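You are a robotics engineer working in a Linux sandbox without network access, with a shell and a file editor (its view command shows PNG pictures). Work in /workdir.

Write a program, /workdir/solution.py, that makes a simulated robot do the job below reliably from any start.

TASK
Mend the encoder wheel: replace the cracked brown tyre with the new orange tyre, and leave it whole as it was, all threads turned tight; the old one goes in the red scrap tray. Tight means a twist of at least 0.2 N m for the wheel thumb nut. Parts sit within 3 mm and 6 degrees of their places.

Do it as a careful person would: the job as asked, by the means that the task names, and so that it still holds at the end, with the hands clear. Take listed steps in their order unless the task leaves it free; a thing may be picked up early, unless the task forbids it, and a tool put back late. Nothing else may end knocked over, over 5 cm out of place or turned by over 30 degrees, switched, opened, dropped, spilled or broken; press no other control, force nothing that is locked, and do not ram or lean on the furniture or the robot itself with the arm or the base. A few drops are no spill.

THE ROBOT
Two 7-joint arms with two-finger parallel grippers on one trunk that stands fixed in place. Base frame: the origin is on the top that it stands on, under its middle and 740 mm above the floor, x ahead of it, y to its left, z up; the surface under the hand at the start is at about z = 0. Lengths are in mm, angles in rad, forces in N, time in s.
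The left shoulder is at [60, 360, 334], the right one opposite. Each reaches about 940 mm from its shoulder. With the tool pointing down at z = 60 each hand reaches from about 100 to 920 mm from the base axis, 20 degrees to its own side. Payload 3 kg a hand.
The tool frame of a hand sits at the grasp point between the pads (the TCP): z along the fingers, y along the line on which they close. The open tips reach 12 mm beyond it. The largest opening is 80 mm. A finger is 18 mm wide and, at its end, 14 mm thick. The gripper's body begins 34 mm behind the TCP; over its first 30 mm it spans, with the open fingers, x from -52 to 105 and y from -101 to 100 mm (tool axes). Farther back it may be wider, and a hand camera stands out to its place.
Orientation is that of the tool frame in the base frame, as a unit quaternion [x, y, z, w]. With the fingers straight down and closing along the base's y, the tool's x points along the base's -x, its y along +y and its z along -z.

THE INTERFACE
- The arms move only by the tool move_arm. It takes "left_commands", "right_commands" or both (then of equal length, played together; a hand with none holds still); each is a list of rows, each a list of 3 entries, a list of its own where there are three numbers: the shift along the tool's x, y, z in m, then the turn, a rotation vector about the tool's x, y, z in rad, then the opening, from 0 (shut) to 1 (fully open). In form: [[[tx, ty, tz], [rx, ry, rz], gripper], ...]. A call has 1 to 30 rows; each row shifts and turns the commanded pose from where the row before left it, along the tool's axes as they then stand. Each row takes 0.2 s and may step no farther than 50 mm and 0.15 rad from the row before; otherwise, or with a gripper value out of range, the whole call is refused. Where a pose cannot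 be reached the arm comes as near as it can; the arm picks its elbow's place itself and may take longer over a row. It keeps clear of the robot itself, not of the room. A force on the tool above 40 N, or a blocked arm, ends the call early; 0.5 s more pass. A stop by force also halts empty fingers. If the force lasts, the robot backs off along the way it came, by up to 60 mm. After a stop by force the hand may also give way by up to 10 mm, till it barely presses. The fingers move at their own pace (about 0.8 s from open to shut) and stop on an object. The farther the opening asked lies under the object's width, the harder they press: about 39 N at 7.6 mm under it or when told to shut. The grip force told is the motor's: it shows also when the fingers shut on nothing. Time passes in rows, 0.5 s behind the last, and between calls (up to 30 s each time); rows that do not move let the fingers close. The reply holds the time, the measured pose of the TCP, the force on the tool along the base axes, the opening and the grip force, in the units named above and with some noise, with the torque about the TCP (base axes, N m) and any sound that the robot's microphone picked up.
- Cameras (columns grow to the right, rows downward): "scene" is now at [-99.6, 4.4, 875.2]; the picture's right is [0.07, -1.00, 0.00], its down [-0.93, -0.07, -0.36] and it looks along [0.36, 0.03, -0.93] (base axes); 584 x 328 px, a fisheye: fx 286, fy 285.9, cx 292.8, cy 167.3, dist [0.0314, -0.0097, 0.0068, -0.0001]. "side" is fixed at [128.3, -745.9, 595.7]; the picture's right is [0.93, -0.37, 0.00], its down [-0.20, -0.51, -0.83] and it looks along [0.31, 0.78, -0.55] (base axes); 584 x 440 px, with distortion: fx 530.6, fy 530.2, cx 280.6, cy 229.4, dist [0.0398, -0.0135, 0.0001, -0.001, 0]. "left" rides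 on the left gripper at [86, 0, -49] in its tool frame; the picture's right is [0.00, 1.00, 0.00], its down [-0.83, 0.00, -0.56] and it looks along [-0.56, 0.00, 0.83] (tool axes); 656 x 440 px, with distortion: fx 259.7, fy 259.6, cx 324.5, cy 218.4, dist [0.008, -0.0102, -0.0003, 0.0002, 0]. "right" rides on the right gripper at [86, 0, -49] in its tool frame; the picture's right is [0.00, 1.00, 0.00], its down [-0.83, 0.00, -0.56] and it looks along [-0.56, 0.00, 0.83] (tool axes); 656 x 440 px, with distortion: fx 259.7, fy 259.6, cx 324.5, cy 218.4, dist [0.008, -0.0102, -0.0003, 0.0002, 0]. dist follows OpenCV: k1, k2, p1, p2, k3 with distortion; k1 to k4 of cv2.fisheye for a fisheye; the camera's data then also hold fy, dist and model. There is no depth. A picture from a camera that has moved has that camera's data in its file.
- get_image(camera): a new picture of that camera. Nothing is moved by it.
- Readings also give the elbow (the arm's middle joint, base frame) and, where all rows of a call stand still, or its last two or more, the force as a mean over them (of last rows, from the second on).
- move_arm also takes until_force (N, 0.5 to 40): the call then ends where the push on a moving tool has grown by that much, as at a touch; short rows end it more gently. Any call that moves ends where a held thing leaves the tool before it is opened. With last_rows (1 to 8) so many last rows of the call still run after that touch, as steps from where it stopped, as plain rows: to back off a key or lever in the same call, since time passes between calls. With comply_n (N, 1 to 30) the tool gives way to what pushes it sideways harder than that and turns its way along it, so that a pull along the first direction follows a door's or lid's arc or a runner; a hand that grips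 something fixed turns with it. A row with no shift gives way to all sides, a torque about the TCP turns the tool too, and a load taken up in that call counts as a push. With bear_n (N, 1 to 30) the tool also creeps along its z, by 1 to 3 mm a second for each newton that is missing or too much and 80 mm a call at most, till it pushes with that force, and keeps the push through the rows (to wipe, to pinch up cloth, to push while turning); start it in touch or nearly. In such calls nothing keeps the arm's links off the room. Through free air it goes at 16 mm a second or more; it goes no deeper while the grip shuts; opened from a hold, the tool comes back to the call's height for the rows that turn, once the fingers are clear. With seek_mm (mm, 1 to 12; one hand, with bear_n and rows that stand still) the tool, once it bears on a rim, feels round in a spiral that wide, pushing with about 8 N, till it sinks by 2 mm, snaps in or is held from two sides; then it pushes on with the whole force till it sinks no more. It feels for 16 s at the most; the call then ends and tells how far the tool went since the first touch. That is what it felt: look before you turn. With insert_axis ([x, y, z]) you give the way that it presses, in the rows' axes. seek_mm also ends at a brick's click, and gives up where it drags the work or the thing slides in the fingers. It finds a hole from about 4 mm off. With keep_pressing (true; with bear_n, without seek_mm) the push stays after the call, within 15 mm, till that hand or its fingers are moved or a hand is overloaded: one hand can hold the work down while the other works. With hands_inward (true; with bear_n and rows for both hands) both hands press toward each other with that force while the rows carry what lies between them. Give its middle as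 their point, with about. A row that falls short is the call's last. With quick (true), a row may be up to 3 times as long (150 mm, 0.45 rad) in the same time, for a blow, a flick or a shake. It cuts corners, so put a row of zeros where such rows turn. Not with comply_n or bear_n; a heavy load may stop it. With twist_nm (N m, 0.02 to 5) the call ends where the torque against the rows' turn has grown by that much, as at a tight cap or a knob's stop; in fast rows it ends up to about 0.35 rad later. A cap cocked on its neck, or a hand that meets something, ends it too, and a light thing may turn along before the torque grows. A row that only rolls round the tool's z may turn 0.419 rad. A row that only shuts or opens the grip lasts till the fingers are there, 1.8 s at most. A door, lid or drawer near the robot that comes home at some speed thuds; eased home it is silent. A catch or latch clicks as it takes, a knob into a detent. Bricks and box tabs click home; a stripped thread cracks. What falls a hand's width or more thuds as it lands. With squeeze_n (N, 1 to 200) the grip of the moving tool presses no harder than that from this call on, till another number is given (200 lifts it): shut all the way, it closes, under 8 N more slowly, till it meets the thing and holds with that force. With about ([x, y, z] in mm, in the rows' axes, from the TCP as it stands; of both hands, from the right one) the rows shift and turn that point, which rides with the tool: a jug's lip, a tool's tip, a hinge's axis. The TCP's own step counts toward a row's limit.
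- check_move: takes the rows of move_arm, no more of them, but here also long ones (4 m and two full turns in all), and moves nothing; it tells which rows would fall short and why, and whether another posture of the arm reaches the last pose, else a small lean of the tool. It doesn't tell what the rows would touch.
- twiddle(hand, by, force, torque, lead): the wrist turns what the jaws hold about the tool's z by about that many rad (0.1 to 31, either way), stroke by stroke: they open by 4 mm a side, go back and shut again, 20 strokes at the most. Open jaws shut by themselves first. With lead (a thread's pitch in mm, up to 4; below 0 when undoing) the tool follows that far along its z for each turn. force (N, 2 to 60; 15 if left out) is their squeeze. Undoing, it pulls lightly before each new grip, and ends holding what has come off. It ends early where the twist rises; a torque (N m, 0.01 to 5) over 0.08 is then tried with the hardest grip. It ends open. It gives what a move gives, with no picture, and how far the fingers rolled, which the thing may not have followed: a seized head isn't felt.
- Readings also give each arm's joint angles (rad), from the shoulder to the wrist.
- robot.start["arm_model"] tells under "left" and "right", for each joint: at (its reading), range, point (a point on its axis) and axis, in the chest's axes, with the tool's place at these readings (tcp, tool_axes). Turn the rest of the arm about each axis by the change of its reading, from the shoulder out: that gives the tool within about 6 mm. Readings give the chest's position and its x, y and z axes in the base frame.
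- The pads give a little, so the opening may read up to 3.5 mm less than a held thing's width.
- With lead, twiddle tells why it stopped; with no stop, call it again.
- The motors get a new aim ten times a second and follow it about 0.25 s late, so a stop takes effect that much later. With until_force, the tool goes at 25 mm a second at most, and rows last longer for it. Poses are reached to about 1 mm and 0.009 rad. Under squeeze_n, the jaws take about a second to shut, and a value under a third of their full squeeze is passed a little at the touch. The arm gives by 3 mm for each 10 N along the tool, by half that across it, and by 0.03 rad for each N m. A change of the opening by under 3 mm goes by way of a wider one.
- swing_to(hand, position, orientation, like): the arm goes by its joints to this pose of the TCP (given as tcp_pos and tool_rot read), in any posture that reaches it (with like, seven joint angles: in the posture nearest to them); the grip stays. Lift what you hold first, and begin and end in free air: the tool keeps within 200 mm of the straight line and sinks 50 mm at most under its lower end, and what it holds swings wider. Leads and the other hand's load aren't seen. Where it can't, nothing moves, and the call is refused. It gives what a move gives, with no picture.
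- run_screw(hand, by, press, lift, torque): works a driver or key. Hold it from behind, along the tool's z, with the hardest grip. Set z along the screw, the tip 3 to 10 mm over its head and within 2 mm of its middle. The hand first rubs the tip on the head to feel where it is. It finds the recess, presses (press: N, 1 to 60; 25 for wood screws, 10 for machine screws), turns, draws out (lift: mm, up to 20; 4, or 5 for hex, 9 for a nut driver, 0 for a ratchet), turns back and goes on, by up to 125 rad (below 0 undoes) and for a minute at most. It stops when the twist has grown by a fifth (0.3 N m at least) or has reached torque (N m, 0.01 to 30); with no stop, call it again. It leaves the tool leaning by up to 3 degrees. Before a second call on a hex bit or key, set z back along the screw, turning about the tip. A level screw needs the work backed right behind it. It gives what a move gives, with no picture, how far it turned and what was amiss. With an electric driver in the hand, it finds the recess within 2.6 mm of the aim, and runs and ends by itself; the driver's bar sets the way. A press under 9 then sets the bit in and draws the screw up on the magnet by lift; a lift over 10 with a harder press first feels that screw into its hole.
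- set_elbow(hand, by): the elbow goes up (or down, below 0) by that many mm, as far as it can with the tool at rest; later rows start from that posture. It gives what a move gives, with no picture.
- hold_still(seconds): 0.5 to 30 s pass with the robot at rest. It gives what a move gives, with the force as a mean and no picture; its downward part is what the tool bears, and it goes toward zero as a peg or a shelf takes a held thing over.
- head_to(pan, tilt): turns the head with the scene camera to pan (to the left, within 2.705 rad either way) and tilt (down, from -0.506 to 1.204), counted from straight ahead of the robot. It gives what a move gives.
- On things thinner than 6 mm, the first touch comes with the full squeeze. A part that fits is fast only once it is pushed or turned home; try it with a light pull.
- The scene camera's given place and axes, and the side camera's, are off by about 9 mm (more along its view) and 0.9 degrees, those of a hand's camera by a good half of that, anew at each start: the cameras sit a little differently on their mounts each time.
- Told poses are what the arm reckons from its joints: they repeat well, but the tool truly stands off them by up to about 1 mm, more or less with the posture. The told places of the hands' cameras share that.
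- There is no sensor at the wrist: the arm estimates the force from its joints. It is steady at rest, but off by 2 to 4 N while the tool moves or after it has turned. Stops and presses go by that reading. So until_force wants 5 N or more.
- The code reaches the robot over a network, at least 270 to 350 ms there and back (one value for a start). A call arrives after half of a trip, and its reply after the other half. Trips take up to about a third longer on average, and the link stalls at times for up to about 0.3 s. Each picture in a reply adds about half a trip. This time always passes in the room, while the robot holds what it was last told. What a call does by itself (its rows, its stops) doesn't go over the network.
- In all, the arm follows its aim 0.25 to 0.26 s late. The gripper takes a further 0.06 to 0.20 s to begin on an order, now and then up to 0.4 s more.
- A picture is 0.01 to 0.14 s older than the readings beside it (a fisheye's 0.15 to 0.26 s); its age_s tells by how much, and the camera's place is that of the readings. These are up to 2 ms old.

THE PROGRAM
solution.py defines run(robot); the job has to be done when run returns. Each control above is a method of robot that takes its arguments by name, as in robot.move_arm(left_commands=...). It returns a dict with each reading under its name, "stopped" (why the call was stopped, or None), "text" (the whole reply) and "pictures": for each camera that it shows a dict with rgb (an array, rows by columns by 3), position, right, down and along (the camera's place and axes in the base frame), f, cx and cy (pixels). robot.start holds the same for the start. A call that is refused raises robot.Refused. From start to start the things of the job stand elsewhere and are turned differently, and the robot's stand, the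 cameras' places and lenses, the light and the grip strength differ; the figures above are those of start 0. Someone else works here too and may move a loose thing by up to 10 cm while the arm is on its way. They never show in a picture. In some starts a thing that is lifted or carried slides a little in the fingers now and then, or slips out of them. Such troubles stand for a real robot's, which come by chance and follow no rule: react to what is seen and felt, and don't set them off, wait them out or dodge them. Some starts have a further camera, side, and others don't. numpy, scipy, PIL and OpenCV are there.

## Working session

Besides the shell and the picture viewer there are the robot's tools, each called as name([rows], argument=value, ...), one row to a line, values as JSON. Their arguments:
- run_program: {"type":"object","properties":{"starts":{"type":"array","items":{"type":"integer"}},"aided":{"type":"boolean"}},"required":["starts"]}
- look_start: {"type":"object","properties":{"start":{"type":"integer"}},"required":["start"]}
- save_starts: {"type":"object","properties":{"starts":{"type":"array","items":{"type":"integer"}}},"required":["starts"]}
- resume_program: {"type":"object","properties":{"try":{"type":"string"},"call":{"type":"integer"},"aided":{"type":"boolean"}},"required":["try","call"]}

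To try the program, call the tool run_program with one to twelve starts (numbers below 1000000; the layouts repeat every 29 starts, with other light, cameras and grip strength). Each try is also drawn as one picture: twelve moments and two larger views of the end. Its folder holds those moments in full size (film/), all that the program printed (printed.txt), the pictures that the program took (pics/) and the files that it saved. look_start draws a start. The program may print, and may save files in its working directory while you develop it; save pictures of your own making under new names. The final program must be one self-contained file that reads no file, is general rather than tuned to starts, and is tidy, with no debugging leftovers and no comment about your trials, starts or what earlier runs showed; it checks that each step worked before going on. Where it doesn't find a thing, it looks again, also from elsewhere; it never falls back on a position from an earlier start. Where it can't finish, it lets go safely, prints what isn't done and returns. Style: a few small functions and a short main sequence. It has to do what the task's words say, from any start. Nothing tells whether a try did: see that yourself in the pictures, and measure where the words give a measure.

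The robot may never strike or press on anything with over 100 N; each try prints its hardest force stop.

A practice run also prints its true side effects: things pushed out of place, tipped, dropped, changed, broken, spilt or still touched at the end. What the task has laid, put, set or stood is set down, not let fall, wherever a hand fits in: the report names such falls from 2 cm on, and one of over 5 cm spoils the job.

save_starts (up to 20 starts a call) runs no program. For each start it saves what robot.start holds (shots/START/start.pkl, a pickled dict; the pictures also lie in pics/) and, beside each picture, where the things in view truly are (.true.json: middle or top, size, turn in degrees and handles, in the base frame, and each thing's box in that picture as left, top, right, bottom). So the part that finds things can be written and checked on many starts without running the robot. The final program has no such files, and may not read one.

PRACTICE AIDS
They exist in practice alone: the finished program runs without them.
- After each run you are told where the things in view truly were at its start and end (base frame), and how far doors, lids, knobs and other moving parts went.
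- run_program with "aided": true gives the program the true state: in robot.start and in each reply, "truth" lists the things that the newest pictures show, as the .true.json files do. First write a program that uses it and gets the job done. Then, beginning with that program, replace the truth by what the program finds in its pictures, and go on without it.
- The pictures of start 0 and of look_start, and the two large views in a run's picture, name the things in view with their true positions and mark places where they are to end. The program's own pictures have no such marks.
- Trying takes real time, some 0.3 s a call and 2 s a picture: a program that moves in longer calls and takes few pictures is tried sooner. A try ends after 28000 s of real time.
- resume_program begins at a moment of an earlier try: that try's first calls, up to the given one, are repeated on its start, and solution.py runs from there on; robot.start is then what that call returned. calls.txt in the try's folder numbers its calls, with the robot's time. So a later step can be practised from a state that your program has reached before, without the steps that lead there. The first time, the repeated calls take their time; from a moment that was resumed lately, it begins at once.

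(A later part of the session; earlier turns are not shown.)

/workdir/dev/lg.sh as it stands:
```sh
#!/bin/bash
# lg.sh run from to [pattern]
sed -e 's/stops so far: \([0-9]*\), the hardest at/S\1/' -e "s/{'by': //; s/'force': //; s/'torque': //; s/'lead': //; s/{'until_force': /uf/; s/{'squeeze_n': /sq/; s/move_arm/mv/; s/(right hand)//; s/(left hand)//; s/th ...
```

```bash
cd /workdir && W=230 dev/lg.sh 019_start14 0 400 | grep -v FIT | head -150
```

```text
0 0 >>> survey
0 0 >>> scene_views
2 2 mv r 5 [509.5, -210.5, 479.7] yaw -0.00 [-0. -0.] w 80.0 g 0.1 F [0.6, 0.6, -0.3] Tz -0.06 j [ 0.2 -0.3 0.1 2. 0. 1.4 0.3]
3 7 mv r 16 [301.4, -620.1, 479.9] yaw 0.00 [0. 0.] w 80.0 g 0.0 F [0.4, -0.3, 0.5] Tz -0.09 j [-0.2 -0.7 -0.5 2.3 -0.3 1.5 -0.5]
4 11 mv r 14 [-209.3, -780.9, 481.1] yaw -1.40 [-0. 0.] w 80.0 g 0.0 F [2, -2.4, -3.4] Tz 0.08 j [-0.7 -0.6 -1.1 1.9 -0.5 1.6 -0.3]
6 14 mv l 6 [606.9, 245.9, 480] yaw -0.00 [-0. 0.] w 80.0 g 0.0 F [-0.2, -0.2, -0.8] Tz 0.09 j [ 0.1 -0. 0.1 1.7 0. 1.5 0.2]
7 19 mv l 17 [299.5, 620.1, 479.9] yaw -0.00 [-0. 0.] w 80.0 g 0.1 F [-0.2, -1.2, -1.2] Tz 0.09 j [-0.3 -0.7 -0.4 2.3 -0.3 1.5 -0.6]
8 22 mv l 14 [-209.6, 779.2, 478.6] yaw 1.40 [0.01 0. ] w 80.0 g 0.1 F [1.4, -2.3, -0.9] Tz -0.06 j [-0.8 -0.5 -1.1 1.9 -0.4 1.5 -0.4]
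9 24 head_to r 0 {'pan': 0, 'tilt': 1.2} [-209, -781.4, 481] yaw -1.40 [-0. 0.] w 80.0 g 0.0 F [1.2, -4.3, -3.6] Tz 0.11 j [-0.7 -0.6 -1.1 1.9 -0.5 1.6 -0.3]
10 25 hold_still r 0 {'seconds': 0.5} [-209, -781.4, 481] yaw -1.40 [-0. 0.] w 80.0 g 0.1 F [1.5, -4, -3.9] Tz 0.12 j [-0.7 -0.6 -1.1 1.9 -0.5 1.6 -0.3]
11 25 TRAY (array([ 314., -245., 0.]), np.float64(-0.0)) []
12 30 mv r 14 [300.3, -619.6, 480.3] yaw -0.00 [-0. -0.01] w 80.0 g 0.0 F [1.7, -1.4, -0.6] Tz -0.06 j [-0.2 -0.7 -0.4 2.3 -0.3 1.5 -0.5]
12 30 >>> calibrate
14 35 mv r 21 [299.5, -14.6, 484.6] yaw 0.00 [0. 0.] w 80.0 g 0.0 F [0.6, -1.5, 0.3] Tz -0.07 j [ 0.3 -0.5 0.5 2.1 0.2 1.5 0.7]
15 37 mv r 1 [301.6, -13.8, 480.1] yaw 0.00 [-0. 0.01] w 80.0 g 0.1 F [-0.5, -1.4, 1.6] Tz -0.06 j [ 0.3 -0.5 0.5 2.1 0.2 1.5 0.7]
16 39 mv r 8 [301.1, -14.1, 250] yaw 0.00 [-0. -0.01] w 80.0 g 0.0 F [-0.3, 0.5, 3.1] Tz -0.11 j [ 0.3 -0.3 0.7 2.6 0.3 0.8 0.8]
18 45 mv r 19 [306.2, -1.9, 229.3] yaw 2.40 [ 0. -0.] w 80.0 g 0.2 F [0.7, 3.7, 6.8] Tz -0.24 j [ 0.6 -0.2 0.4 2.6 0.1 0.8 -1.5]
20 47 mv r 5 [276.3, -1.5, 150.2] yaw 3.00 [0. 0.] w 80.0 g 0.0 F [0.4, 2.7, 7.6] Tz -0.26 j [ 0.7 -0. 0.4 2.7 0. 0.5 -2. ]
22 52 mv r 18 [306.1, -2.5, 170.2] yaw 0.70 [-0. 0.] w 80.0 g 0.1 F [0.5, 1.9, 2.2] Tz -0.2 j [ 0.6 -0.1 0.4 2.6 0. 0.6 0.2]
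24 55 mv r 6 [326.1, -1.3, 190.6] yaw -0.00 [0. 0.] w 80.0 g 0.0 F [-0.7, 0.1, -0.4] Tz -0.01 j [ 0.5 -0.1 0.4 2.6 0.1 0.6 0.9]
26 57 mv r 3 [276, -3.1, 138.8] yaw 0.00 [0. 0.] w 80.0 g 0.1 F [0.4, -1.2, 0.6] Tz 0.1 j [ 0.5 -0. 0.5 2.7 0. 0.5 1. ]
27 57 MOUNT [17, 19, 21, 23, 25, 27] [276. -2. 0.] [ 1.49 -1.44 -8.78] [-3.06 1.74 9.14] [270.26 0.17 0. ] -0.0012095679155152187 [4, 3, 4, 3, 4, 4] 0.24381836963806663
27 57 >>> find thumb nut
27 57 >>> look_at
28 62 mv r 1 [275.8, -2.4, 150.5] yaw 0.00 [-0. 0.] w 80.0 g 0.1 F [-0.1, -1.4, -0.4] Tz -0.07 j [ 0.6 -0. 0.5 2.7 0. 0.5 1. ]
29 63 set_elbow r 0 200} [275.9, -2.4, 150.4] yaw 0.00 [-0. 0.] w 80.0 g 0.1 F [-0.1, -1, 0.3] Tz -0.07 j [ 0.6 -0. 0.5 2.7 0. 0.5 1. ]
30 63 POSE vantage right [270.26 0.17 150. ] yaw -0.00 [ 0. 0. -1.] clear 26 strain 0 cpu 0.1
32 65 mv r 1 [270.5, -0.4, 150.4] yaw 0.00 [-0. 0.] w 80.0 g 0.1 F [-0.1, -0.2, 0.8] Tz -0.07 j [ 0.6 -0. 0.5 2.7 0. 0.5 1. ]
33 65 >>> pick_up thumb nut
34 67 mv r 1 sq200} [270.4, -0.2, 150.4] yaw 0.00 [ 0. -0.01] w 44.0 g 0.0 F [-0.2, 0.2, 1.1] Tz -0.07 j [ 0.6 -0. 0.5 2.7 0. 0.5 1. ]
36 69 mv r 1 [270.4, -0, 157.5] yaw 0.00 [ 0. -0.01] w 44.0 g 0.1 F [1.4, -0.6, 0.4] Tz -0.14 j [ 0.6 -0.1 0.5 2.7 0.1 0.5 1. ]
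38 72 mv r 6 uf7} [271, 0.4, 133.6] yaw -0.00 [0. 0.] w 44.0 g 0.1 F [-0.6, 0, 1.9] Tz 0.03 j [ 0.6 0. 0.5 2.7 -0. 0.5 1. ]
40 74 mv r 6 uf7} [269.8, 0.3, 111.9] yaw 0.00 [-0. 0.] w 44.0 g 0.0 F [-0.5, -0.1, -1] Tz 0.07 j [ 0.6 0.1 0.5 2.7 -0.1 0.4 1.1]
40 74 >>> unscrew
41 76 mv r 1 sq200} [270, -0, 112] yaw 0.00 [-0. 0.] w 42.0 g 0.1 F [-0.8, -0.2, -1.5] Tz 0.08 j [ 0.6 0.1 0.5 2.7 -0.1 0.4 1.1]
42 77 mv r 1 [270, 0.1, 112.1] yaw 0.00 [-0. 0.] w 42.0 g 0.1 F [-1, -0.3, -1.4] Tz 0.07 j [ 0.6 0.1 0.5 2.7 -0.1 0.4 1.1]
44 79 mv r 1 [270, -0, 112.1] yaw 0.00 [-0. 0.] w 42.0 g 0.1 F [-1.2, -0.4, -1.2] Tz 0.08 j [ 0.6 0.1 0.5 2.7 -0.1 0.4 1.1]
45 80 mv r 1 sq200} [270, -0.3, 113] yaw -0.00 [ 0. -0.01] w 26.0 g 38.8 F [-1.8, -4.6, 0.6] Tz 0.07 j [ 0.6 0.1 0.5 2.7 -0.1 0.4 1.1]
46 85 mv r 19 {'twist_nm': 1.0} [270.2, -0.1, 113.6] yaw -2.48 [ 0. -0.] w 26.0 g 38.5 F [-1.8, 1, 10.8] Tz -0.19 j [ 0.1 0.1 0.9 2.7 -0.2 0.4 -2.6]
47 87 mv r 1 sq200} [270.2, -0.1, 113.6] yaw -2.48 [ 0. -0.] w 42.0 g 0.1 F [-0.9, 3, 6.7] Tz -0.13 j [ 0.1 0.1 0.9 2.7 -0.2 0.4 -2.6]
48 90 mv r 10 [270.1, 0.1, 112.7] yaw 0.08 [ 0. -0.] w 42.0 g 0.0 F [0.1, 1.7, -0.4] Tz -0.08 j [ 0.6 0.1 0.5 2.7 -0.1 0.4 1. ]
50 92 mv r 1 [270.2, 0.1, 112.6] yaw 0.09 [ 0. -0.] w 42.0 g 0.1 F [0.7, 1.4, 1.5] Tz -0.1 j [ 0.6 0.1 0.5 2.7 -0.1 0.4 1. ]
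51 93 mv r 1 sq200} [270.4, -0.4, 112.5] yaw 0.09 [-0. -0.] w 26.4 g 39.0 F [3, -0.4, 2] Tz -0.1 j [ 0.6 0.1 0.5 2.7 -0.1 0.4 1. ]
52 97 mv r 19 {'twist_nm': 1.0} [270.2, -0.5, 113.4] yaw -2.39 [ 0. -0.] w 26.4 g 38.6 F [-2.8, -2, 6.1] Tz -0.06 j [ 0.2 0.1 0.8 2.7 -0.2 0.4 -2.7]
53 99 mv r 1 sq200} [270.2, -0.4, 113.4] yaw -2.39 [0. 0.] w 42.4 g 0.2 F [-2.9, 3.2, 3.9] Tz -0.08 j [ 0.2 0.1 0.8 2.7 -0.2 0.4 -2.7]
54 102 mv r 10 [270.2, 0.4, 113] yaw 0.07 [0. 0.] w 42.4 g 0.1 F [-1.8, -0.4, -2.4] Tz 0.04 j [ 0.6 0.1 0.5 2.7 -0.1 0.4 1. ]
56 104 mv r 1 [270.2, 0.4, 113.8] yaw 0.08 [0. 0.] w 42.4 g 0.1 F [-1.8, 0, -2.5] Tz 0.05 j [ 0.6 0.1 0.5 2.7 -0.1 0.4 1. ]
57 106 mv r 1 sq20} [270.1, -0.4, 113.7] yaw 0.08 [-0. -0.] w 26.0 g 19.1 F [-2.3, -0.3, -2.3] Tz 0.06 j [ 0.6 0.1 0.5 2.7 -0.1 0.4 1. ]
58 110 mv r 19 {'twist_nm': 0.3} [270.1, -0.4, 114.2] yaw 2.64 [-0. -0.] w 26.0 g 18.6 F [0.6, 3.7, 7.5] Tz -0.22 j [ 0.3 0.1 0.7 2.7 -0.1 0.4 -1.5] stopped in row 14 : the torque grew by the amount asked
59 112 mv r 1 sq200} [270.1, -0.4, 114.2] yaw 2.64 [-0. -0.] w 42.0 g 0.1 F [0.5, 4.1, 7.2] Tz -0.2 j [ 0.3 0.1 0.7 2.7 -0.1 0.4 -1.5]
60 114 mv r 7 [270.2, -0.8, 114.2] yaw 0.02 [0. 0.] w 42.0 g 0.1 F [1, -1.1, 1.3] Tz 0.09 j [ 0.6 0.1 0.5 2.7 -0.1 0.4 1.1]
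62 116 mv r 1 [270.2, 0.2, 114.2] yaw 0.03 [-0. 0.] w 42.0 g 0.2 F [1.2, -0.4, 1.8] Tz 0.03 j [ 0.6 0.1 0.5 2.7 -0.1 0.4 1.1]
63 117 mv r 1 sq20} [270.5, -0.4, 113.6] yaw 0.03 [-0. -0.] w 26.0 g 18.9 F [1.7, -3.1, 3.5] Tz 0.04 j [ 0.6 0.1 0.5 2.7 -0.1 0.4 1.1]
64 124 mv r 19 {'twist_nm': 0.3} [270.1, -0.4, 114.4] yaw 3.03 [-0. -0.01] w 26.0 g 18.8 F [-1.8, 3.4, 4.6] Tz -0.37 j [ 0.3 0.1 0.7 2.7 -0.2 0.4 -1.9] stopped in row 16 : the torque grew by the amount asked
65 125 mv r 1 sq200} [270.1, -0.4, 114.3] yaw 3.03 [-0. -0.01] w 42.0 g 0.1 F [-1.9, 3.8, 4] Tz -0.35 j [ 0.3 0.1 0.7 2.7 -0.2 0.4 -1.9]
66 128 mv r 8 [269.8, -0.8, 114.3] yaw 0.04 [ 0. -0.] w 42.0 g 0.1 F [0.6, -0.8, -2.9] Tz -0.08 j [ 0.6 0.1 0.5 2.7 -0.1 0.4 1.1]
68 129 mv r 1 [270.2, 0.3, 115.6] yaw 0.05 [ 0. -0.] w 42.0 g 0.1 F [1.1, -1.6, -2.8] Tz -0.07 j [ 0.6 0.1 0.5 2.7 -0.1 0.4 1.1]
69 131 mv r 1 sq20} [270.5, -0.4, 115.6] yaw 0.04 [-0. -0.01] w 26.4 g 17.3 F [0.2, -4.9, -2.4] Tz -0.09 j [ 0.6 0.1 0.5 2.7 -0.1 0.4 1.1]
70 138 mv r 19 {'twist_nm': 0.3} [270, -0.6, 116.2] yaw -2.78 [-0. -0.] w 26.4 g 18.7 F [-1.2, 5.9, 7.2] Tz -0.22 j [ 0.2 0.1 0.8 2.7 -0.2 0.4 -2.3] stopped in row 19 : the torque grew by the amount asked
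71 140 mv r 1 sq200} [270, -0.6, 116.1] yaw -2.78 [-0. -0.] w 42.4 g 0.0 F [-1.3, 6.3, 7.1] Tz -0.17 j [ 0.2 0.1 0.8 2.7 -0.2 0.4 -2.3]
72 142 mv r 9 [270.2, -1, 116.3] yaw 0.03 [ 0. -0.] w 42.4 g 0.0 F [-2.3, 1.4, 2.8] Tz 0.0 j [ 0.5 0.1 0.5 2.7 -0.1 0.4 1.1]
74 144 mv r 1 [270.2, 0.4, 116.5] yaw 0.04 [ 0. -0.] w 42.4 g 0.1 F [-1.5, 0.4, 2.8] Tz 0.01 j [ 0.5 0.1 0.5 2.7 -0.1 0.4 1.1]
75 146 mv r 1 sq20} [270.1, -0.3, 116.3] yaw 0.04 [-0. -0.] w 26.0 g 19.1 F [-0.2, -3.7, 3.3] Tz -0.02 j [ 0.5 0.1 0.5 2.7 -0.1 0.4 1.1]
76 152 mv r 19 {'twist_nm': 0.3} [270.4, -0.4, 117] yaw -3.04 [ 0. -0.] w 26.0 g 18.7 F [-2.2, 4.2, 6.2] Tz -0.28 j [ 0.3 0.1 0.7 2.7 -0.1 0.4 -2.1] stopped in row 17 : the torque grew by the amount asked
77 153 mv r 1 sq200} [270.4, -0.4, 116.9] yaw -3.04 [ 0. -0.] w 42.0 g 0.0 F [-2.3, 4.3, 5.8] Tz -0.25 j [ 0.3 0.1 0.7 2.7 -0.1 0.4 -2.1]
78 156 mv r 9 [270.1, -0.7, 117.4] yaw 0.02 [-0. -0.] w 42.0 g 0.1 F [-1.4, 0, -0.6] Tz 0.09 j [ 0.5 0.1 0.5 2.7 -0.1 0.4 1.1]
80 157 mv r 1 [270.3, 0.7, 116.5] yaw 0.03 [0.01 0.01] w 42.0 g 0.1 F [-0.5, 0.3, -0.8] Tz 0.05 j [ 0.5 0.1 0.5 2.7 -0.1 0.4 1.1]
81 159 mv r 1 sq20} [270.4, -0.4, 116.5] yaw 0.03 [0. 0.] w 26.4 g 19.1 F [0.6, -3.8, 0.3] Tz 0.05 j [ 0.5 0.1 0.5 2.7 -0.1 0.4 1.1]
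82 165 mv r 19 {'twist_nm': 0.3} [270.1, -0.5, 117] yaw -2.45 [ 0. -0.] w 26.4 g 18.1 F [-4.3, -1.2, 13.3] Tz -0.11 j [ 0.2 0.1 0.8 2.7 -0.2 0.4 -2.7]
83 167 mv r 1 sq200} [270, -0.5, 117] yaw -2.45 [ 0. -0.] w 42.4 g 0.0 F [-3.2, 4.4, 7.4] Tz -0.11 j [ 0.2 0.1 0.8 2.7 -0.2 0.4 -2.7]
84 170 mv r 10 [270.4, 0.7, 116.3] yaw 0.05 [ 0.01 -0. ] w 42.4 g 0.0 F [0.6, 0.5, 1.3] Tz 0.02 j [ 0.5 0.1 0.5 2.7 -0.1 0.4 1.1]
86 172 mv r 1 [270.4, 0.4, 117.1] yaw 0.05 [-0. 0.01] w 42.4 g 0.0 F [-1, -0.6, 1.2] Tz -0.02 j [ 0.5 0.1 0.5 2.7 -0.1 0.4 1. ]
87 174 mv r 1 sq20} [270.5, -0.4, 117.1] yaw 0.05 [-0. 0.01] w 26.4 g 19.2 F [-1.1, -0.3, 0.7] Tz 0.0 j [ 0.5 0.1 0.5 2.7 -0.1 0.4 1. ]
88 181 mv r 19 {'twist_nm': 0.3} [270, -0.6, 117.5] yaw -2.43 [-0.01 0. ] w 26.4 g 18.8 F [-3.2, -0.9, 8.6] Tz -0.12 j [ 0.2 0.1 0.8 2.7 -0.1 0.4 -2.7]
89 182 mv r 1 sq200} [269.8, 0.4, 117.8] yaw -2.43 [-0.01 0. ] w 41.6 g 0.0 F [-2.6, 3.7, 6.8] Tz -0.13 j [ 0.2 0.1 0.8 2.7 -0.1 0.4 -2.7]
90 185 mv r 10 [270.2, -0.3, 117.6] yaw 0.02 [-0. 0.01] w 41.6 g 0.1 F [0.5, 0.1, -0.1] Tz 0.04 j [ 0.6 0.1 0.5 2.7 -0.1 0.4 1.1]
92 186 mv r 1 [270.1, 0.7, 117.4] yaw 0.02 [-0. -0.] w 41.6 g 0.0 F [0.1, 1, -0.6] Tz 0.01 j [ 0.6 0.1 0.5 2.7 -0.1 0.4 1.1]
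93 188 mv r 1 sq20} [270.2, -0.4, 117.6] yaw 0.02 [ 0. -0.] w 26.4 g 18.1 F [0.5, -3.7, 1.7] Tz 0.03 j [ 0.6 0.1 0.5 2.7 -0.1 0.4 1.1]
94 193 mv r 19 {'twist_nm': 0.3} [270.4, -0.4, 117.9] yaw 2.96 [ 0. -0.] w 26.4 g 17.4 F [-3.9, 2.7, 7] Tz -0.25 j [ 0.3 0.1 0.7 2.7 -0.1 0.4 -1.8] stopped in row 16 : the torque grew by the amount asked
95 195 mv r 1 sq200} [270.4, -0.4, 117.9] yaw 2.96 [ 0. -0.] w 25.6 g 37.9 F [-3.9, 3.2, 7.3] Tz -0.26 j [ 0.3 0.1 0.7 2.7 -0.1 0.4 -1.8]
96 196 mv r 6 uf12} [270.3, -0.4, 117.9] yaw 2.96 [ 0. -0.] w 25.6 g 37.9 F [0.5, 0.1, -0.4] Tz -0.07 j [ 0.3 0.1 0.7 2.7 -0.1 0.4 -1.8] stopped in row 4 : touch
97 197 mv r 1 uf15} [270.3, -0.4, 117.9] yaw 2.96 [ 0. -0.] w 25.6 g 37.6 F [0, 0.2, 0] Tz -0.01 j [ 0.3 0.1 0.7 2.7 -0.1 0.4 -1.8]
98 199 mv r 1 sq200} [270.4, -0.4, 117.9] yaw 2.96 [ 0. -0.] w 41.6 g 0.0 F [0, 0.3, 0.4] Tz 0.02 j [ 0.3 0.1 0.7 2.7 -0.1 0.4 -1.8]
99 201 mv r 8 [270, -0.7, 118.1] yaw 0.02 [ 0. -0.01] w 41.6 g 0.1 F [2.7, -4.4, -7.5] Tz 0.35 j [ 0.6 0.1 0.5 2.7 -0.1 0.4 1.1]
101 203 mv r 1 [270.8, 0.3, 118.3] yaw 0.02 [0. 0.] w 41.6 g 0.0 F [3.2, -3.4, -8.4] Tz 0.31 j [ 0.6 0.1 0.5 2.7 -0.1 0.4 1.1]
102 205 mv r 1 sq20} [270.9, -0.6, 118.1] yaw 0.02 [0. 0.] w 26.4 g 17.7 F [2.5, -6.7, -7.4] Tz 0.3 j [ 0.6 0.1 0.5 2.7 -0.1 0.4 1.1]
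103 208 mv r 19 {'twist_nm': 0.3} [270.2, 0.2, 118.7] yaw 1.68 [-0. 0.] w 26.4 g 18.2 F [-1.5, 2.3, 6.6] Tz -0.35 j [ 0.4 0.1 0.6 2.7 -0.1 0.4 -0.6] stopped in row 9 : the torque grew by the amount asked
104 209 mv r 1 sq200} [270.2, 0.2, 118.7] yaw 1.67 [-0. 0.] w 26.4 g 38.0 F [-1.1, 2.2, 6.3] Tz -0.35 j [ 0.4 0.1 0.6 2.7 -0.1 0.4 -0.6]
105 211 mv r 6 uf12} [270.2, 0.2, 118.7] yaw 1.67 [-0. 0.] w 26.4 g 38.0 F [0.5, 0.7, 0.6] Tz 0.08 j [ 0.4 0.1 0.6 2.7 -0.1 0.4 -0.6] stopped in row 5 : touch
106 212 mv r 1 uf15} [270.2, 0.2, 118.7] yaw 1.67 [-0. 0.] w 26.4 g 37.6 F [0.2, 0, 0] Tz 0.0 j [ 0.4 0.1 0.6 2.7 -0.1 0.4 -0.6]
107 213 mv r 1 sq200} [270.2, 0.2, 118.7] yaw 1.67 [-0. 0.] w 42.4 g 0.1 F [0.1, 0.2, 0.1] Tz 0.0 j [ 0.4 0.1 0.6 2.7 -0.1 0.4 -0.6]
108 215 mv r 5 [270.5, -0.3, 118.8] yaw -0.02 [-0.01 0. ] w 42.4 g 0.0 F [1.7, -3.5, -5.9] Tz 0.33 j [ 0.6 0.1 0.5 2.7 -0.1 0.4 1.1]
110 217 mv r 1 [270.2, 0.7, 118.6] yaw -0.01 [ 0. -0.01] w 42.4 g 0.0 F [1.7, -4.9, -5.3] Tz 0.37 j [ 0.6 0.1 0.5 2.7 -0.1 0.4 1.1]
111 219 mv r 1 sq20} [270.3, -0.3, 118.9] yaw -0.02 [-0. -0.] w 26.4 g 18.8 F [1.7, -7.7, -4.3] Tz 0.45 j [ 0.6 0.1 0.5 2.7 -0.1 0.4 1.1]
112 221 mv r 19 {'twist_nm': 0.3} [270.3, -0.2, 119] yaw 0.85 [ 0. -0.01] w 26.4 g 18.7 F [-1.1, 0.5, 2.2] Tz -0.24 j [ 0.5 0.1 0.5 2.7 -0.1 0.4 0.3] stopped in row 5 : the torque grew by the amount asked
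113 223 mv r 1 sq200} [270.3, -0.2, 119] yaw 0.85 [ 0.01 -0.01] w 26.0 g 37.7 F [-1.5, 1.5, 2.3] Tz -0.23 j [ 0.5 0.1 0.5 2.7 -0.1 0.4 0.3]
114 224 mv r 6 uf12} [270.3, -0.2, 119] yaw 0.85 [ 0. -0.01] w 26.0 g 38.2 F [-0.4, -0.5, 0] Tz -0.05 j [ 0.5 0.1 0.5 2.7 -0.1 0.4 0.3] stopped in row 4 : touch
115 225 mv r 1 uf15} [270.3, -0.2, 119] yaw 0.85 [ 0. -0.01] w 26.0 g 38.0 F [-0.2, 0.1, -0.1] Tz -0.02 j [ 0.5 0.1 0.5 2.7 -0.1 0.4 0.3]
116 227 mv r 1 sq200} [270.2, -0.2, 119] yaw 0.85 [ 0. -0.01] w 42.0 g 0.0 F [-0.2, 0.2, -0.3] Tz 0.0 j [ 0.5 0.1 0.5 2.7 -0.1 0.4 0.3]
117 228 mv r 3 [270.6, -0.7, 118.6] yaw -0.01 [ 0.01 -0.01] w 42.0 g 0.1 F [1.7, -1.8, -2.6] Tz 0.08 j [ 0.6 0.1 0.5 2.7 -0.1 0.4 1.1]
119 230 mv r 1 [270, 0.1, 119.6] yaw -0.01 [0. 0.] w 42.0 g 0.1 F [1.8, -1.2, -4] Tz 0.12 j [ 0.6 0.1 0.5 2.7 -0.1 0.4 1.1]
120 232 mv r 1 sq20} [269.9, -0.4, 119.6] yaw -0.01 [0. 0.] w 26.4 g 18.3 F [2.4, -4, -2.9] Tz 0.08 j [ 0.6 0.1 0.5 2.7 -0.1 0.4 1.1]
121 238 mv r 19 {'twist_nm': 0.3} [269.6, -0.8, 120.3] yaw -2.49 [-0. -0.] w 25.6 g 19.4 F [-2.8, -4.8, 15.2] Tz -0.12 j [ 0.3 0.1 0.7 2.7 -0.1 0.4 -2.7]
122 240 mv r 1 sq200} [269.6, -0.8, 120.3] yaw -2.49 [-0. -0.] w 25.6 g 37.7 F [-2, -3, 12.4] Tz -0.12 j [ 0.3 0.1 0.7 2.7 -0.1 0.4 -2.7]
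123 241 mv r 6 uf12} [269.6, -0.8, 120.4] yaw -2.49 [-0. -0.] w 25.6 g 37.8 F [0.2, -3.8, 0.6] Tz 0.04 j [ 0.3 0.1 0.7 2.7 -0.1 0.4 -2.7] stopped in row 5 : touch
124 242 mv r 1 uf15} [269.6, -0.8, 120.4] yaw -2.49 [-0.01 -0. ] w 25.6 g 38.2 F [0.5, -4.1, 1] Tz 0.02 j [ 0.3 0.1 0.7 2.7 -0.1 0.4 -2.7]
125 244 mv r 1 sq200} [269.5, -0.9, 120.3] yaw -2.49 [-0. -0.] w 42.4 g 0.1 F [0.5, 0.5, -0.2] Tz 0.0 j [ 0.3 0.1 0.7 2.7 -0.1 0.4 -2.7]
126 247 mv r 10 [269.9, 0.4, 120.2] yaw -0.00 [-0. 0.] w 42.4 g 0.0 F [0.8, -5, -4.2] Tz 0.17 j [ 0.5 0.1 0.5 2.7 -0.1 0.4 1.1]
128 249 mv r 1 [269.9, 0.6, 120.2] yaw 0.01 [-0. -0.] w 42.4 g 0.1 F [0, -4.8, -4.4] Tz 0.2 j [ 0.5 0.1 0.5 2.7 -0.1 0.4 1.1]
129 251 mv r 1 sq20} [269.9, -0.4, 120.3] yaw 0.01 [0. 0.] w 26.4 g 18.5 F [-0.3, -9.4, -5.1] Tz 0.17 j [ 0.5 0.1 0.5 2.7 -0.1 0.4 1.1]
130 258 mv r 19 {'twist_nm': 0.3} [270.4, 0.2, 120.7] yaw -2.48 [-0. 0.] w 26.0 g 18.7 F [-0.7, 2.5, 10.6] Tz -0.1 j [ 0.3 0.1 0.7 2.7 -0.1 0.4 -2.7]
131 259 mv r 1 sq200} [270.4, 0.2, 120.7] yaw -2.48 [-0. 0.] w 25.6 g 36.9 F [-0.8, 2.9, 10.4] Tz -0.12 j [ 0.3 0.1 0.7 2.7 -0.1 0.4 -2.7]
132 261 mv r 6 uf12} [270.7, 0.4, 127.4] yaw -2.48 [-0. 0.] w 25.6 g 37.8 F [-0.1, -1.3, -3] Tz 0.03 j [ 0.3 0. 0.8 2.7 -0.1 0.4 -2.7]
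134 264 mv r 6 [270.1, 0.8, 147.8] yaw -2.48 [-0. 0.] w 25.6 g 37.7 F [-2.8, 0.1, -1.6] Tz -0.07 j [ 0.3 -0. 0.8 2.7 0.1 0.5 -2.8]
135 265 set_elbow r 0 200} [270.1, 0.7, 147.6] yaw -2.48 [-0. 0.] w 25.6 g 37.4 F [-2.2, 0, -1] Tz -0.09 j [ 0.3 -0. 0.8 2.7 0.1 0.5 -2.8]
137 269 mv r 12 [269, -0.8, 480.7] yaw -2.48 [-0. 0.] w 25.6 g 37.9 F [-0.4, 0.5, -1.9] Tz -0.11 j [ 0.4 -0.5 0.5 2.1 0.3 1.5 -3. ]
138 276 mv r 30 [396.7, -4.7, 478.4] yaw 1.67 [-0.06 1. ] w 25.6 g 37.3 F [0.5, 2.4, 2.3] Tz -0.1 j [ 0.2 -0.5 0.2 2.6 1.8 1.3 -2.9]
139 277 mv r 1 [401.3, -6.5, 478.8] yaw 1.57 [-0. 1.] w 25.6 g 37.4 F [2.5, 3.5, 1.9] Tz 0.07 j [ 0.2 -0.5 0.2 2.6 1.9 1.3 -2.9]
140 278 mv l 1 sq200} [-208.6, 779.4, 478.3] yaw 1.40 [ 0.01 -0. ] w 55.2 g 0.0 F [1, -2.5, -1.1] Tz -0.22 j [-0.8 -0.5 -1.1 1.9 -0.4 1.5 -0.4]
142 283 mv l 18 [300.3, 619.5, 479.8] yaw -0.00 [0. 0.] w 55.2 g 0.0 F [-1.4, 0.2, -1.4] Tz -0.1 j [-0.3 -0.7 -0.4 2.3 -0.2 1.5 -0.6]
144 289 mv l 26 [402, 71.3, 479.8] yaw -1.57 [ 0. -1.] w 55.2 g 0.0 F [-2.6, 1.5, -3] Tz 0.51 j [ 1. -0.7 -0.6 2.6 1.5 0.9 -1.4]
146 291 mv r 1 [399.8, -6.1, 479.8] yaw 1.57 [-0. 1.] w 25.6 g 37.8 F [3.6, 1.3, 1.4] Tz 0.19 j [ 0.2 -0.5 0.2 2.6 1.9 1.3 -2.9]
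147 296 mv l 18 uf7} [399.9, 0.2, 479.7] yaw -1.57 [ 0. -1.] w 55.2 g 0.0 F [-1.1, 1.2, -0.5] Tz 0.07 j [ 1.1 -0.5 -0.5 2.5 1.7 0.9 -1.4]
148 297 mv l 1 sq200} [400.1, 0.5, 479.7] yaw -1.57 [ 0. -1.] w 25.6 g 39.0 F [-0.7, 0, -0.5] Tz 0.06 j [ 1.1 -0.5 -0.5 2.5 1.7 0.9 -1.4]
149 299 mv r 1 sq200} [399.8, -6.1, 479.7] yaw 1.57 [-0. 1.] w 80.0 g 0.0 F [2.4, 1.9, 2.5] Tz 0.1 j [ 0.2 -0.5 0.2 2.6 1.9 1.3 -2.9]
150 301 mv r 8 [400.5, -77.6, 479.9] yaw 1.57 [-0. 1.] w 80.0 g 0.0 F [2.6, 2.8, 3.2] Tz 0.23 j [ 0.2 -0.6 0.1 2.7 1.7 1.4 -2.9]
150 301 >>> put_aside
150 301 >>> look_at
152 308 mv r 26 [297.4, -619.2, 479.7] yaw -0.01 [0. 0.] w 80.0 g 0.0 F [0.6, -3, -8.5] Tz 0.17 j [-1.2 -0.7 0.2 2.3 0.2 1.5 -1. ]
153 309 mv r 1 [301, -620.5, 479.4] yaw 0.01 [-0.01 0. ] w 80.0 g 0.0 F [0.2, -3.6, -8] Tz 0.16 j [-1.2 -0.7 0.2 2.3 0.1 1.5 -1. ]
154 313 mv r 14 [-209.1, -779.9, 478.1] yaw -1.40 [ 0. -0.] w 80.0 g 0.1 F [1, -7.2, -12.3] Tz 0.28 j [-1.8 -0.2 -0.3 1.9 -0.1 1.4 -0.7]
154 313 >>> calibrate
156 319 mv l 26 [300.5, 0.3, 479.1] yaw -0.01 [0.01 0.01] w 25.6 g 38.7 F [1.5, -1.6, 2] Tz -0.18 j [ 0.1 -0.5 0.7 2.1 0.3 1.5 0.7]
157 322 mv l 8 [299.6, -1.1, 250.4] yaw 0.00 [ 0. -0.01] w 25.6 g 39.4 F [1.7, -3.4, 2] Tz -0.1 j [ 0.1 -0.4 0.9 2.5 0.4 0.9 0.7]
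159 327 mv l 19 [300.7, 1, 229.4] yaw -2.40 [-0. 0.01] w 25.2 g 39.0 F [0.5, 2.2, 1.1] Tz 0.15 j [ 0.5 -0.2 0.5 2.6 0.1 0.8 -1.5]
161 330 mv l 5 [269.3, -0.3, 150.4] yaw -3.00 [-0. -0.] w 25.2 g 39.2 F [1.2, 2.9, 2.2] Tz 0.31 j [ 0.5 -0. 0.5 2.7 0.1 0.5 -2. ]
163 335 mv l 18 [300.5, 0.5, 170] yaw -0.70 [-0. -0.] w 25.2 g 38.7 F [2.8, 0, 0.9] Tz 0.01 j [ 0.4 -0.1 0.6 2.6 0.1 0.6 0.2]
165 338 mv l 6 [319.9, 0.6, 189.4] yaw -0.00 [-0. -0.] w 25.2 g 39.1 F [1.3, -1.2, 1.7] Tz -0.27 j [ 0.4 -0.1 0.6 2.6 0.1 0.6 0.9]
167 340 mv l 3 [270.2, -0.6, 140.4] yaw -0.00 [ 0. -0.] w 25.2 g 38.1 F [2.8, -1.3, 1.4] Tz -0.02 j [ 0.4 -0. 0.6 2.7 0. 0.5 1. ]
168 340 MOUNT [158, 160, 162, 164, 166, 168] [270.26 0.17 0. ] [1.4 4.74 0.97] [ 1.76 12.16 -8.64] [270.46 1.17 0. ] 0.004632104225009799 [4, 4, 4, 3, 4, 4] 0.2716618755371254
169 344 mv l 1 [269.2, -0.2, 149.7] yaw -0.00 [ 0. -0.] w 25.2 g 39.6 F [1.1, -1, 0.6] Tz -0.19 j [ 0.4 -0. 0.6 2.7 0.1 0.5 1. ]
170 345 set_elbow l 0 200} [269.4, -0.2, 149.6] yaw -0.00 [ 0. -0.] w 25.2 g 38.6 F [1.3, -0.7, 1.3] Tz -0.19 j [ 0.4 -0. 0.6 2.7 0.1 0.5 1. ]
171 345 POSE vantage left [270.26 0.17 150. ] yaw -0.00 [ 0. 0. -1.] clear 26 strain 0 cpu 0.1
172 345 >>> set_down
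174 345 POSE set_down left [281.34 143.89 6.77] yaw -1.05 [ 0. -0. -1.] clear 24 strain 1 cpu 0.0
176 351 mv l 9 [281.7, 144.1, 150.2] yaw -1.05 [-0. 0.] w 25.2 g 38.4 F [1.1, 1.1, 1.3] Tz -0.04 j [ 0.5 -0.4 0.3 3. 0.2 0.5 -0.4]
177 352 mv l 4 [281.3, 143.9, 52.1] yaw -1.05 [ 0. -0.] w 25.2 g 39.1 F [0.1, 1.7, 2.6] Tz 0.05 j [ 0.4 0.1 0.2 3. -0.4 0.1 0. ]
179 356 mv l 8 uf7} [281.8, 145.1, 16] yaw -1.05 [ 0.02 -0.04] w 25.2 g 39.3 F [-0.1, -2.3, 1.3] Tz -0.07 j [ 0.9 0.3 -0.2 2.9 -0.6 -0.2 0.2]
180 358 mv l 10 uf7} [281.8, 145, 12.5] yaw -1.05 [ 0.03 -0.04] w 25.2 g 38.7 F [-1.8, 1.1, -1.5] Tz 0.19 j [ 0.9 0.3 -0.2 2.9 -0.6 -0.2 0.2] stopped in row 6 : touch
181 359 mv l 1 [281.9, 145, 13.4] yaw -1.05 [ 0.03 -0.05] w 25.2 g 39.1 F [-1.9, 0.8, -1.6] Tz 0.08 j [ 0.9 0.3 -0.2 2.9 -0.6 -0.2 0.2]
```

```bash
cd /workdir && for r in 015_start0 015_start6 015_start8 015_start10 015_start12 014_start0; do echo == $r; W=200 dev/lg.sh $r 0 2000 'twist_nm.: 0.4|PRINT' | tail -16 | sed -e 's/mv [lr] [0-9]* {.twist_nm.: 0.4}//; s/the torque grew.*//'; done; ls runs/015_start0; cat runs/015_start0/*.txt | grep -i -E "turn|tight" | grep -v mv | head
```

```text
== 015_start0
0 0 PRINT variant 200 0.15
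292 553  [269.7, -50, 119.9] yaw 0.19 [-0. -0.] w 25.5 g 39.1 F [-1.8, 0.6, -1.1] Tz 0.32 j [0.68 0.31 2.81 0.38 0.75] stopped in row 24 : 
298 568  [270, -50, 118.3] yaw 0.30 [0. 0.] w 26.3 g 38.9 F [-1.1, 0.4, -0.9] Tz 0.18 j [0.63 0.35 2.81 0.37 0.65] stopped in row 24 : 
304 583  [270, -49.8, 118.7] yaw -0.17 [-0. -0.] w 25.5 g 38.8 F [-2.3, -2.5, 0.6] Tz 0.31 j [0.57 0.41 2.81 0.38 1.11]
310 600  [270.3, -50.1, 117.2] yaw 0.47 [-0. 0.] w 25.5 g 39.2 F [-2.8, 1.6, -1.2] Tz 0.27 j [0.58 0.41 2.81 0.37 0.47] stopped in row 23 : 
316 617  [269.7, -49.9, 116.9] yaw -0.13 [ 0. -0.01] w 25.5 g 39.2 F [-2.3, 1.4, -0.3] Tz 0.47 j [0.53 0.46 2.81 0.37 1.08] stopped in row 26 : 
322 633  [270.1, -50.3, 114.9] yaw -0.15 [0. 0.] w 26.0 g 39.2 F [-1.2, 3.5, -1] Tz 0.14 j [0.51 0.47 2.81 0.36 1.1 ]
328 649  [269.8, -49.9, 114.8] yaw -0.17 [-0. -0.] w 26.3 g 39.0 F [-0.4, 1.5, -5.4] Tz 0.1 j [0.51 0.48 2.81 0.36 1.11]
334 665  [270.3, -50.1, 114.3] yaw -0.17 [-0. -0.] w 26.0 g 38.7 F [-3.2, 2.1, -2.6] Tz 0.21 j [0.49 0.49 2.81 0.36 1.12]
340 679  [270.1, -50.1, 113.7] yaw -0.16 [-0. 0.] w 25.5 g 39.7 F [-1.2, -2.5, -0.7] Tz 0.12 j [0.51 0.47 2.81 0.36 1.11]
346 695  [269.5, -49.9, 113] yaw -0.17 [ 0. -0.] w 25.8 g 38.7 F [-2.6, -0.2, -2.4] Tz 0.29 j [0.51 0.47 2.81 0.36 1.14]
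352 709  [269.9, -50.8, 113] yaw 1.26 [-0. -0.] w 26.0 g 39.0 F [1.1, 2.8, -1.7] Tz -0.1 j [ 0.54 0.44 2.81 0.36 -0.3 ] stopped in row 20 : 
358 718  [271, -49.9, 111.8] yaw -2.96 [-0. -0.] w 25.5 g 39.2 F [1.5, -1, -0.3] Tz -0.07 j [ 0.58 0.39 2.81 0.35 -2.37] stopped in row 3 : 
360 721 PRINT The wheel has its new tyre, the nut is tight, and the old tyre is in the tray.
== 015_start6
0 0 PRINT variant 12 0.3
177 332 PRINT Trouble: something is in the way of the old tyre
186 346 PRINT Trouble: something is in the way of the old tyre
233 465 PRINT Trouble: the right hand did not get to [ 564. -209. 150.]: stopped in row 2 : the force on the tool passed its limit at 40 N (the readings are from after the stop)
258 518 PRINT Trouble: the right hand did not get to [ 560. -892. 150.]: stopped in row 6 : the force on the tool passed its limit at 40 N (the readings are from after the stop)
260 522 PRINT Trouble: the right hand did not get to [218. 51. 158.]: stopped in row 2 : the force on the tool passed its limit at 59 N (the readings are from after the stop)
262 525 PRINT Trouble: the right hand did not get to [218. 51. 163.]: stopped in row 2 : the force on the tool passed its limit at 41 N (the readings are from after the stop)
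264 527 PRINT Trouble: the right hand did not get to [218. 51. 167.]: stopped in row 2 : the force on the tool passed its limit at 53 N (the readings are from after the stop)
265 528 PRINT Stopped: too many troubles with the old tyre. Not done: put the old tyre in the tray; put on the new tyre; put back the side plate; screw the thumb nut tight; move the hands clear
== 015_start8
0 0 PRINT variant 12 0.15
103 219 PRINT Trouble: the thumb nut is not on the stud
126 262 PRINT Trouble: the right hand did not get to [ 10. 137. 250.]: out of reach
171 356 PRINT Trouble: the right hand did not get to [487. 11. 53.]: stopped in row 4 : the force on the tool passed its limit at 44 N (the readings are from after the stop)
179 366 PRINT Trouble: the right hand did not get to [521. -96. 151.]: stopped in row 3 : the force on the tool passed its limit at 40 N (the readings are from after the stop)
190 381 PRINT Trouble: the right hand did not get to [ 510. -112. 151.]: stopped in row 1 : the force on the tool passed its limit at 46 N (the readings are from after the stop)
200 394 PRINT Trouble: the right hand did not get to [ 508. -116. 56.]: stopped in row 2 : the force on the tool passed its limit at 44 N (the readings are from after the stop)
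201 396 PRINT Stopped: too many troubles with the thumb nut. Not done: unscrew the thumb nut; take off the side plate; put the old tyre in the tray; put on the new tyre; put back the side plate; screw
== 015_start10
266 492 PRINT Trouble: the left hand did not get to [269. 156. 60.]: out of reach
301 552  [270.1, -0.6, 120.2] yaw 2.95 [ 0. -0.] w 26.4 g 20.3 F [1.5, 0.7, 5.1] Tz 0.22 j [-1.21 2.28 2.67 0.42 -2.4 ]
307 568  [269.8, -0.6, 118.9] yaw 2.66 [-0. 0.] w 25.7 g 20.1 F [3.8, 5.8, 6.4] Tz -0.04 j [-1.25 2.32 2.67 0.42 -2.69]
313 587  [269.6, -0.3, 118.2] yaw 2.67 [-0. 0.] w 26.4 g 19.9 F [-0.2, 3, 5.1] Tz 0.38 j [-1.23 2.3 2.67 0.42 -2.69] stopped in row 26 : 
319 601  [270.2, -0.6, 117.3] yaw 2.67 [-0. 0.] w 26.4 g 21.0 F [2.4, 1.2, 3.2] Tz 0.11 j [-1.17 2.25 2.67 0.42 -2.71]
325 618  [270.1, -0.7, 115.9] yaw 2.69 [-0. 0.] w 26.2 g 20.0 F [3.2, 2.9, 4.4] Tz 0.23 j [-1.23 2.31 2.67 0.41 -2.69]
331 633  [270.2, -0.6, 115.9] yaw 2.69 [0.01 0. ] w 25.7 g 21.3 F [4, 4.5, 3.7] Tz 0.05 j [-1.25 2.33 2.67 0.41 -2.66]
337 645  [269.5, -0.4, 114.3] yaw -1.08 [-0. 0.] w 26.2 g 19.7 F [0.5, 2.3, 2.2] Tz 0.34 j [-0.85 1.98 2.65 0.45 -0.36] stopped in row 10 : 
343 655  [269.6, -0.7, 114.7] yaw -0.65 [0. 0.] w 25.7 g 20.5 F [-0.9, 1.4, 2.7] Tz 0.28 j [-0.75 1.9 2.64 0.48 -0.03] stopped in row 9 : 
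349 669  [270.2, -0.6, 113.2] yaw 2.98 [ 0. -0.] w 26.2 g 19.3 F [-1.9, 5, 5.1] Tz 0.07 j [-1.23 2.31 2.67 0.4 -2.41]
355 683  [270, -0.5, 114.4] yaw -2.34 [-0. 0.] w 25.7 g 21.0 F [0.5, 1.1, 7.5] Tz 0.32 j [-1.05 2.15 2.67 0.42 -1.5 ] stopped in row 18 : 
361 697  [269.8, -0.3, 113.2] yaw -2.03 [0. 0.] w 25.7 g 20.9 F [0.1, 0.2, 4] Tz 0.19 j [-0.98 2.09 2.66 0.42 -1.23] stopped in row 17 : 
367 714  [269.9, -0.6, 111.9] yaw 2.79 [ 0. -0.] w 26.2 g 35.5 F [0.7, -1.2, 6] Tz 0.21 j [-1.24 2.32 2.67 0.4 -2.61]
373 724  [269.7, -0.5, 112.1] yaw -0.29 [-0. 0.] w 26.2 g 36.2 F [-1, 0.9, 2] Tz 0.0 j [-0.69 1.86 2.62 0.55 0.21] stopped in row 5 : 
379 732  [269.6, -0.5, 111.3] yaw 0.28 [0. 0.] w 25.5 g 35.8 F [0.2, -0.5, 1] Tz -0.05 j [-0.63 1.81 2.6 0.62 0.68] stopped in row 4 : 
381 736 PRINT The wheel has its new tyre, the nut is tight, and the old tyre is in the tray.
== 015_start12
0 0 PRINT variant 12 0.15
250 488  [219.8, -0.2, 121.6] yaw -0.11 [-0.01 -0. ] w 25.8 g 10.5 F [1.7, 5.6, 0.4] Tz 0.23 j [0.76 0.39 2.75 0.41 1.25]
256 502  [219.5, -0.2, 118.8] yaw 0.03 [0. 0.] w 26.7 g 10.0 F [4.9, 6.1, 0.1] Tz 0.29 j [0.73 0.42 2.75 0.39 1.13]
262 518  [220, -0.2, 118.1] yaw 0.05 [-0. -0.] w 26.7 g 10.6 F [4.1, 5.9, -0.2] Tz 0.27 j [0.69 0.46 2.75 0.39 1.1 ]
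268 534  [219.9, -0.1, 117.1] yaw 0.05 [0. 0.] w 26.1 g 11.6 F [5.5, 6.2, 0.7] Tz 0.2 j [0.67 0.48 2.75 0.38 1.12]
274 549  [219.1, -0.2, 116.1] yaw 0.05 [-0. -0.] w 25.8 g 10.8 F [1.8, 5.3, 1] Tz 0.03 j [0.66 0.49 2.75 0.38 1.11]
280 564  [219, -0.2, 115.7] yaw 0.05 [-0. 0.] w 25.8 g 11.6 F [-1.1, 2.3, 1.5] Tz 0.29 j [0.64 0.51 2.75 0.38 1.12]
286 581  [219.3, -0.2, 115.3] yaw 0.06 [ 0. -0.] w 25.8 g 10.6 F [-2.1, 6.9, 0.2] Tz 0.27 j [0.64 0.51 2.75 0.38 1.12]
292 596  [219.4, -0.3, 114.2] yaw 0.06 [-0. -0.] w 25.8 g 11.1 F [3.3, 7.6, -0.1] Tz 0.15 j [0.63 0.52 2.75 0.38 1.11]
298 613  [219.2, -0.2, 113.3] yaw 0.08 [0.01 0. ] w 25.8 g 10.7 F [1.6, 1.6, 0.1] Tz 0.33 j [0.61 0.53 2.75 0.36 1.11] stopped in row 26 : 
304 629  [220.1, -0.1, 112.5] yaw 0.23 [0.01 0. ] w 25.8 g 37.9 F [3.5, 4, 2.1] Tz 0.4 j [0.6 0.54 2.75 0.37 0.96] stopped in row 30 : 
310 642  [219.8, -0, 112.4] yaw 1.51 [0. 0.] w 25.5 g 37.9 F [1.1, 1.7, 0] Tz -0.13 j [ 0.55 0.59 2.75 0.37 -0.32] stopped in row 20 : 
312 645 PRINT The wheel has its new tyre, the nut is tight, and the old tyre is in the tray.
== 014_start0
62 419 PRINT Trouble: the thumb nut does not come off
307 1158  [270, -50.2, 112.8] yaw -0.51 [-0.01 0. ] w 25.5 g 38.9 F [-0.4, -3.4, 0.3] Tz 0.0 j7 1.368 S8 53 N
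315 1174  [270.1, -50, 112.6] yaw -0.51 [ 0. -0.] w 25.5 g 38.9 F [2.7, -1, 0] Tz 0.27 j7 1.372 S9 82 N
323 1191  [269.9, -50.3, 113.1] yaw -0.50 [0. 0.] w 26.3 g 39.2 F [2.3, -2.6, 0.4] Tz -0.06 j7 1.367 S10 82 N
324 1193 PRINT Trouble: the thumb nut does not come tight
380 1559  [270, -50.2, 113.1] yaw -0.50 [-0. -0.01] w 26.0 g 38.9 F [-0.7, -6.7, 3.1] Tz -0.02 j7 1.384 S11 82 N
388 1586  [270.5, -50.3, 112.9] yaw -0.50 [ 0. -0.] w 25.5 g 39.5 F [-3.2, -8.6, 6] Tz 0.03 j7 1.26 S12 82 N
396 1604  [269.5, -49.8, 112.3] yaw -0.51 [ 0. -0.] w 26.0 g 38.7 F [-3.6, -5, 2.7] Tz 0.11 j7 1.312 S13 82 N
404 1633  [270.8, -50.6, 112.8] yaw -0.50 [-0.01 0. ] w 26.0 g 38.9 F [-4, -13.4, 11.3] Tz 0.0 j7 1.33 S14 82 N
412 1650  [270.5, -50.3, 112.2] yaw -0.51 [-0.01 -0. ] w 25.5 g 39.0 F [-1.8, -3.7, 0.2] Tz -0.05 j7 1.388 S15 82 N
420 1668  [270.2, -50.4, 113.3] yaw -0.51 [ 0. -0.] w 25.5 g 39.0 F [-0.8, -3, 0] Tz 0.16 j7 1.395 S16 82 N
421 1670 PRINT Trouble: the thumb nut does not come tight
494 2097  [270.2, -50, 111.6] yaw -0.50 [ 0. -0.] w 26.0 g 39.1 F [0.5, -4.5, -0.1] Tz 0.2 j7 1.433 S20 82 N
502 2137  [270.5, -50, 111.1] yaw -0.02 [-0.01 0. ] w 26.0 g 39.0 F [1.6, -0.1, -0.8] Tz 0.2 j7 0.948 S20 82 N stopped in row 2 : 
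504 2141 PRINT The wheel has its new tyre, the nut is tight, and the old tyre is in the tray.
calls.txt
film
film.png
fits.pkl
log.txt
pics
printed.txt
solution.py
286 538 >>> tighten
360 721 PRINT The wheel has its new tyre, the nut is tight, and the old tyre is in the tray.
360 The wheel has its new tyre, the nut is tight, and the old tyre is in the tray.
```

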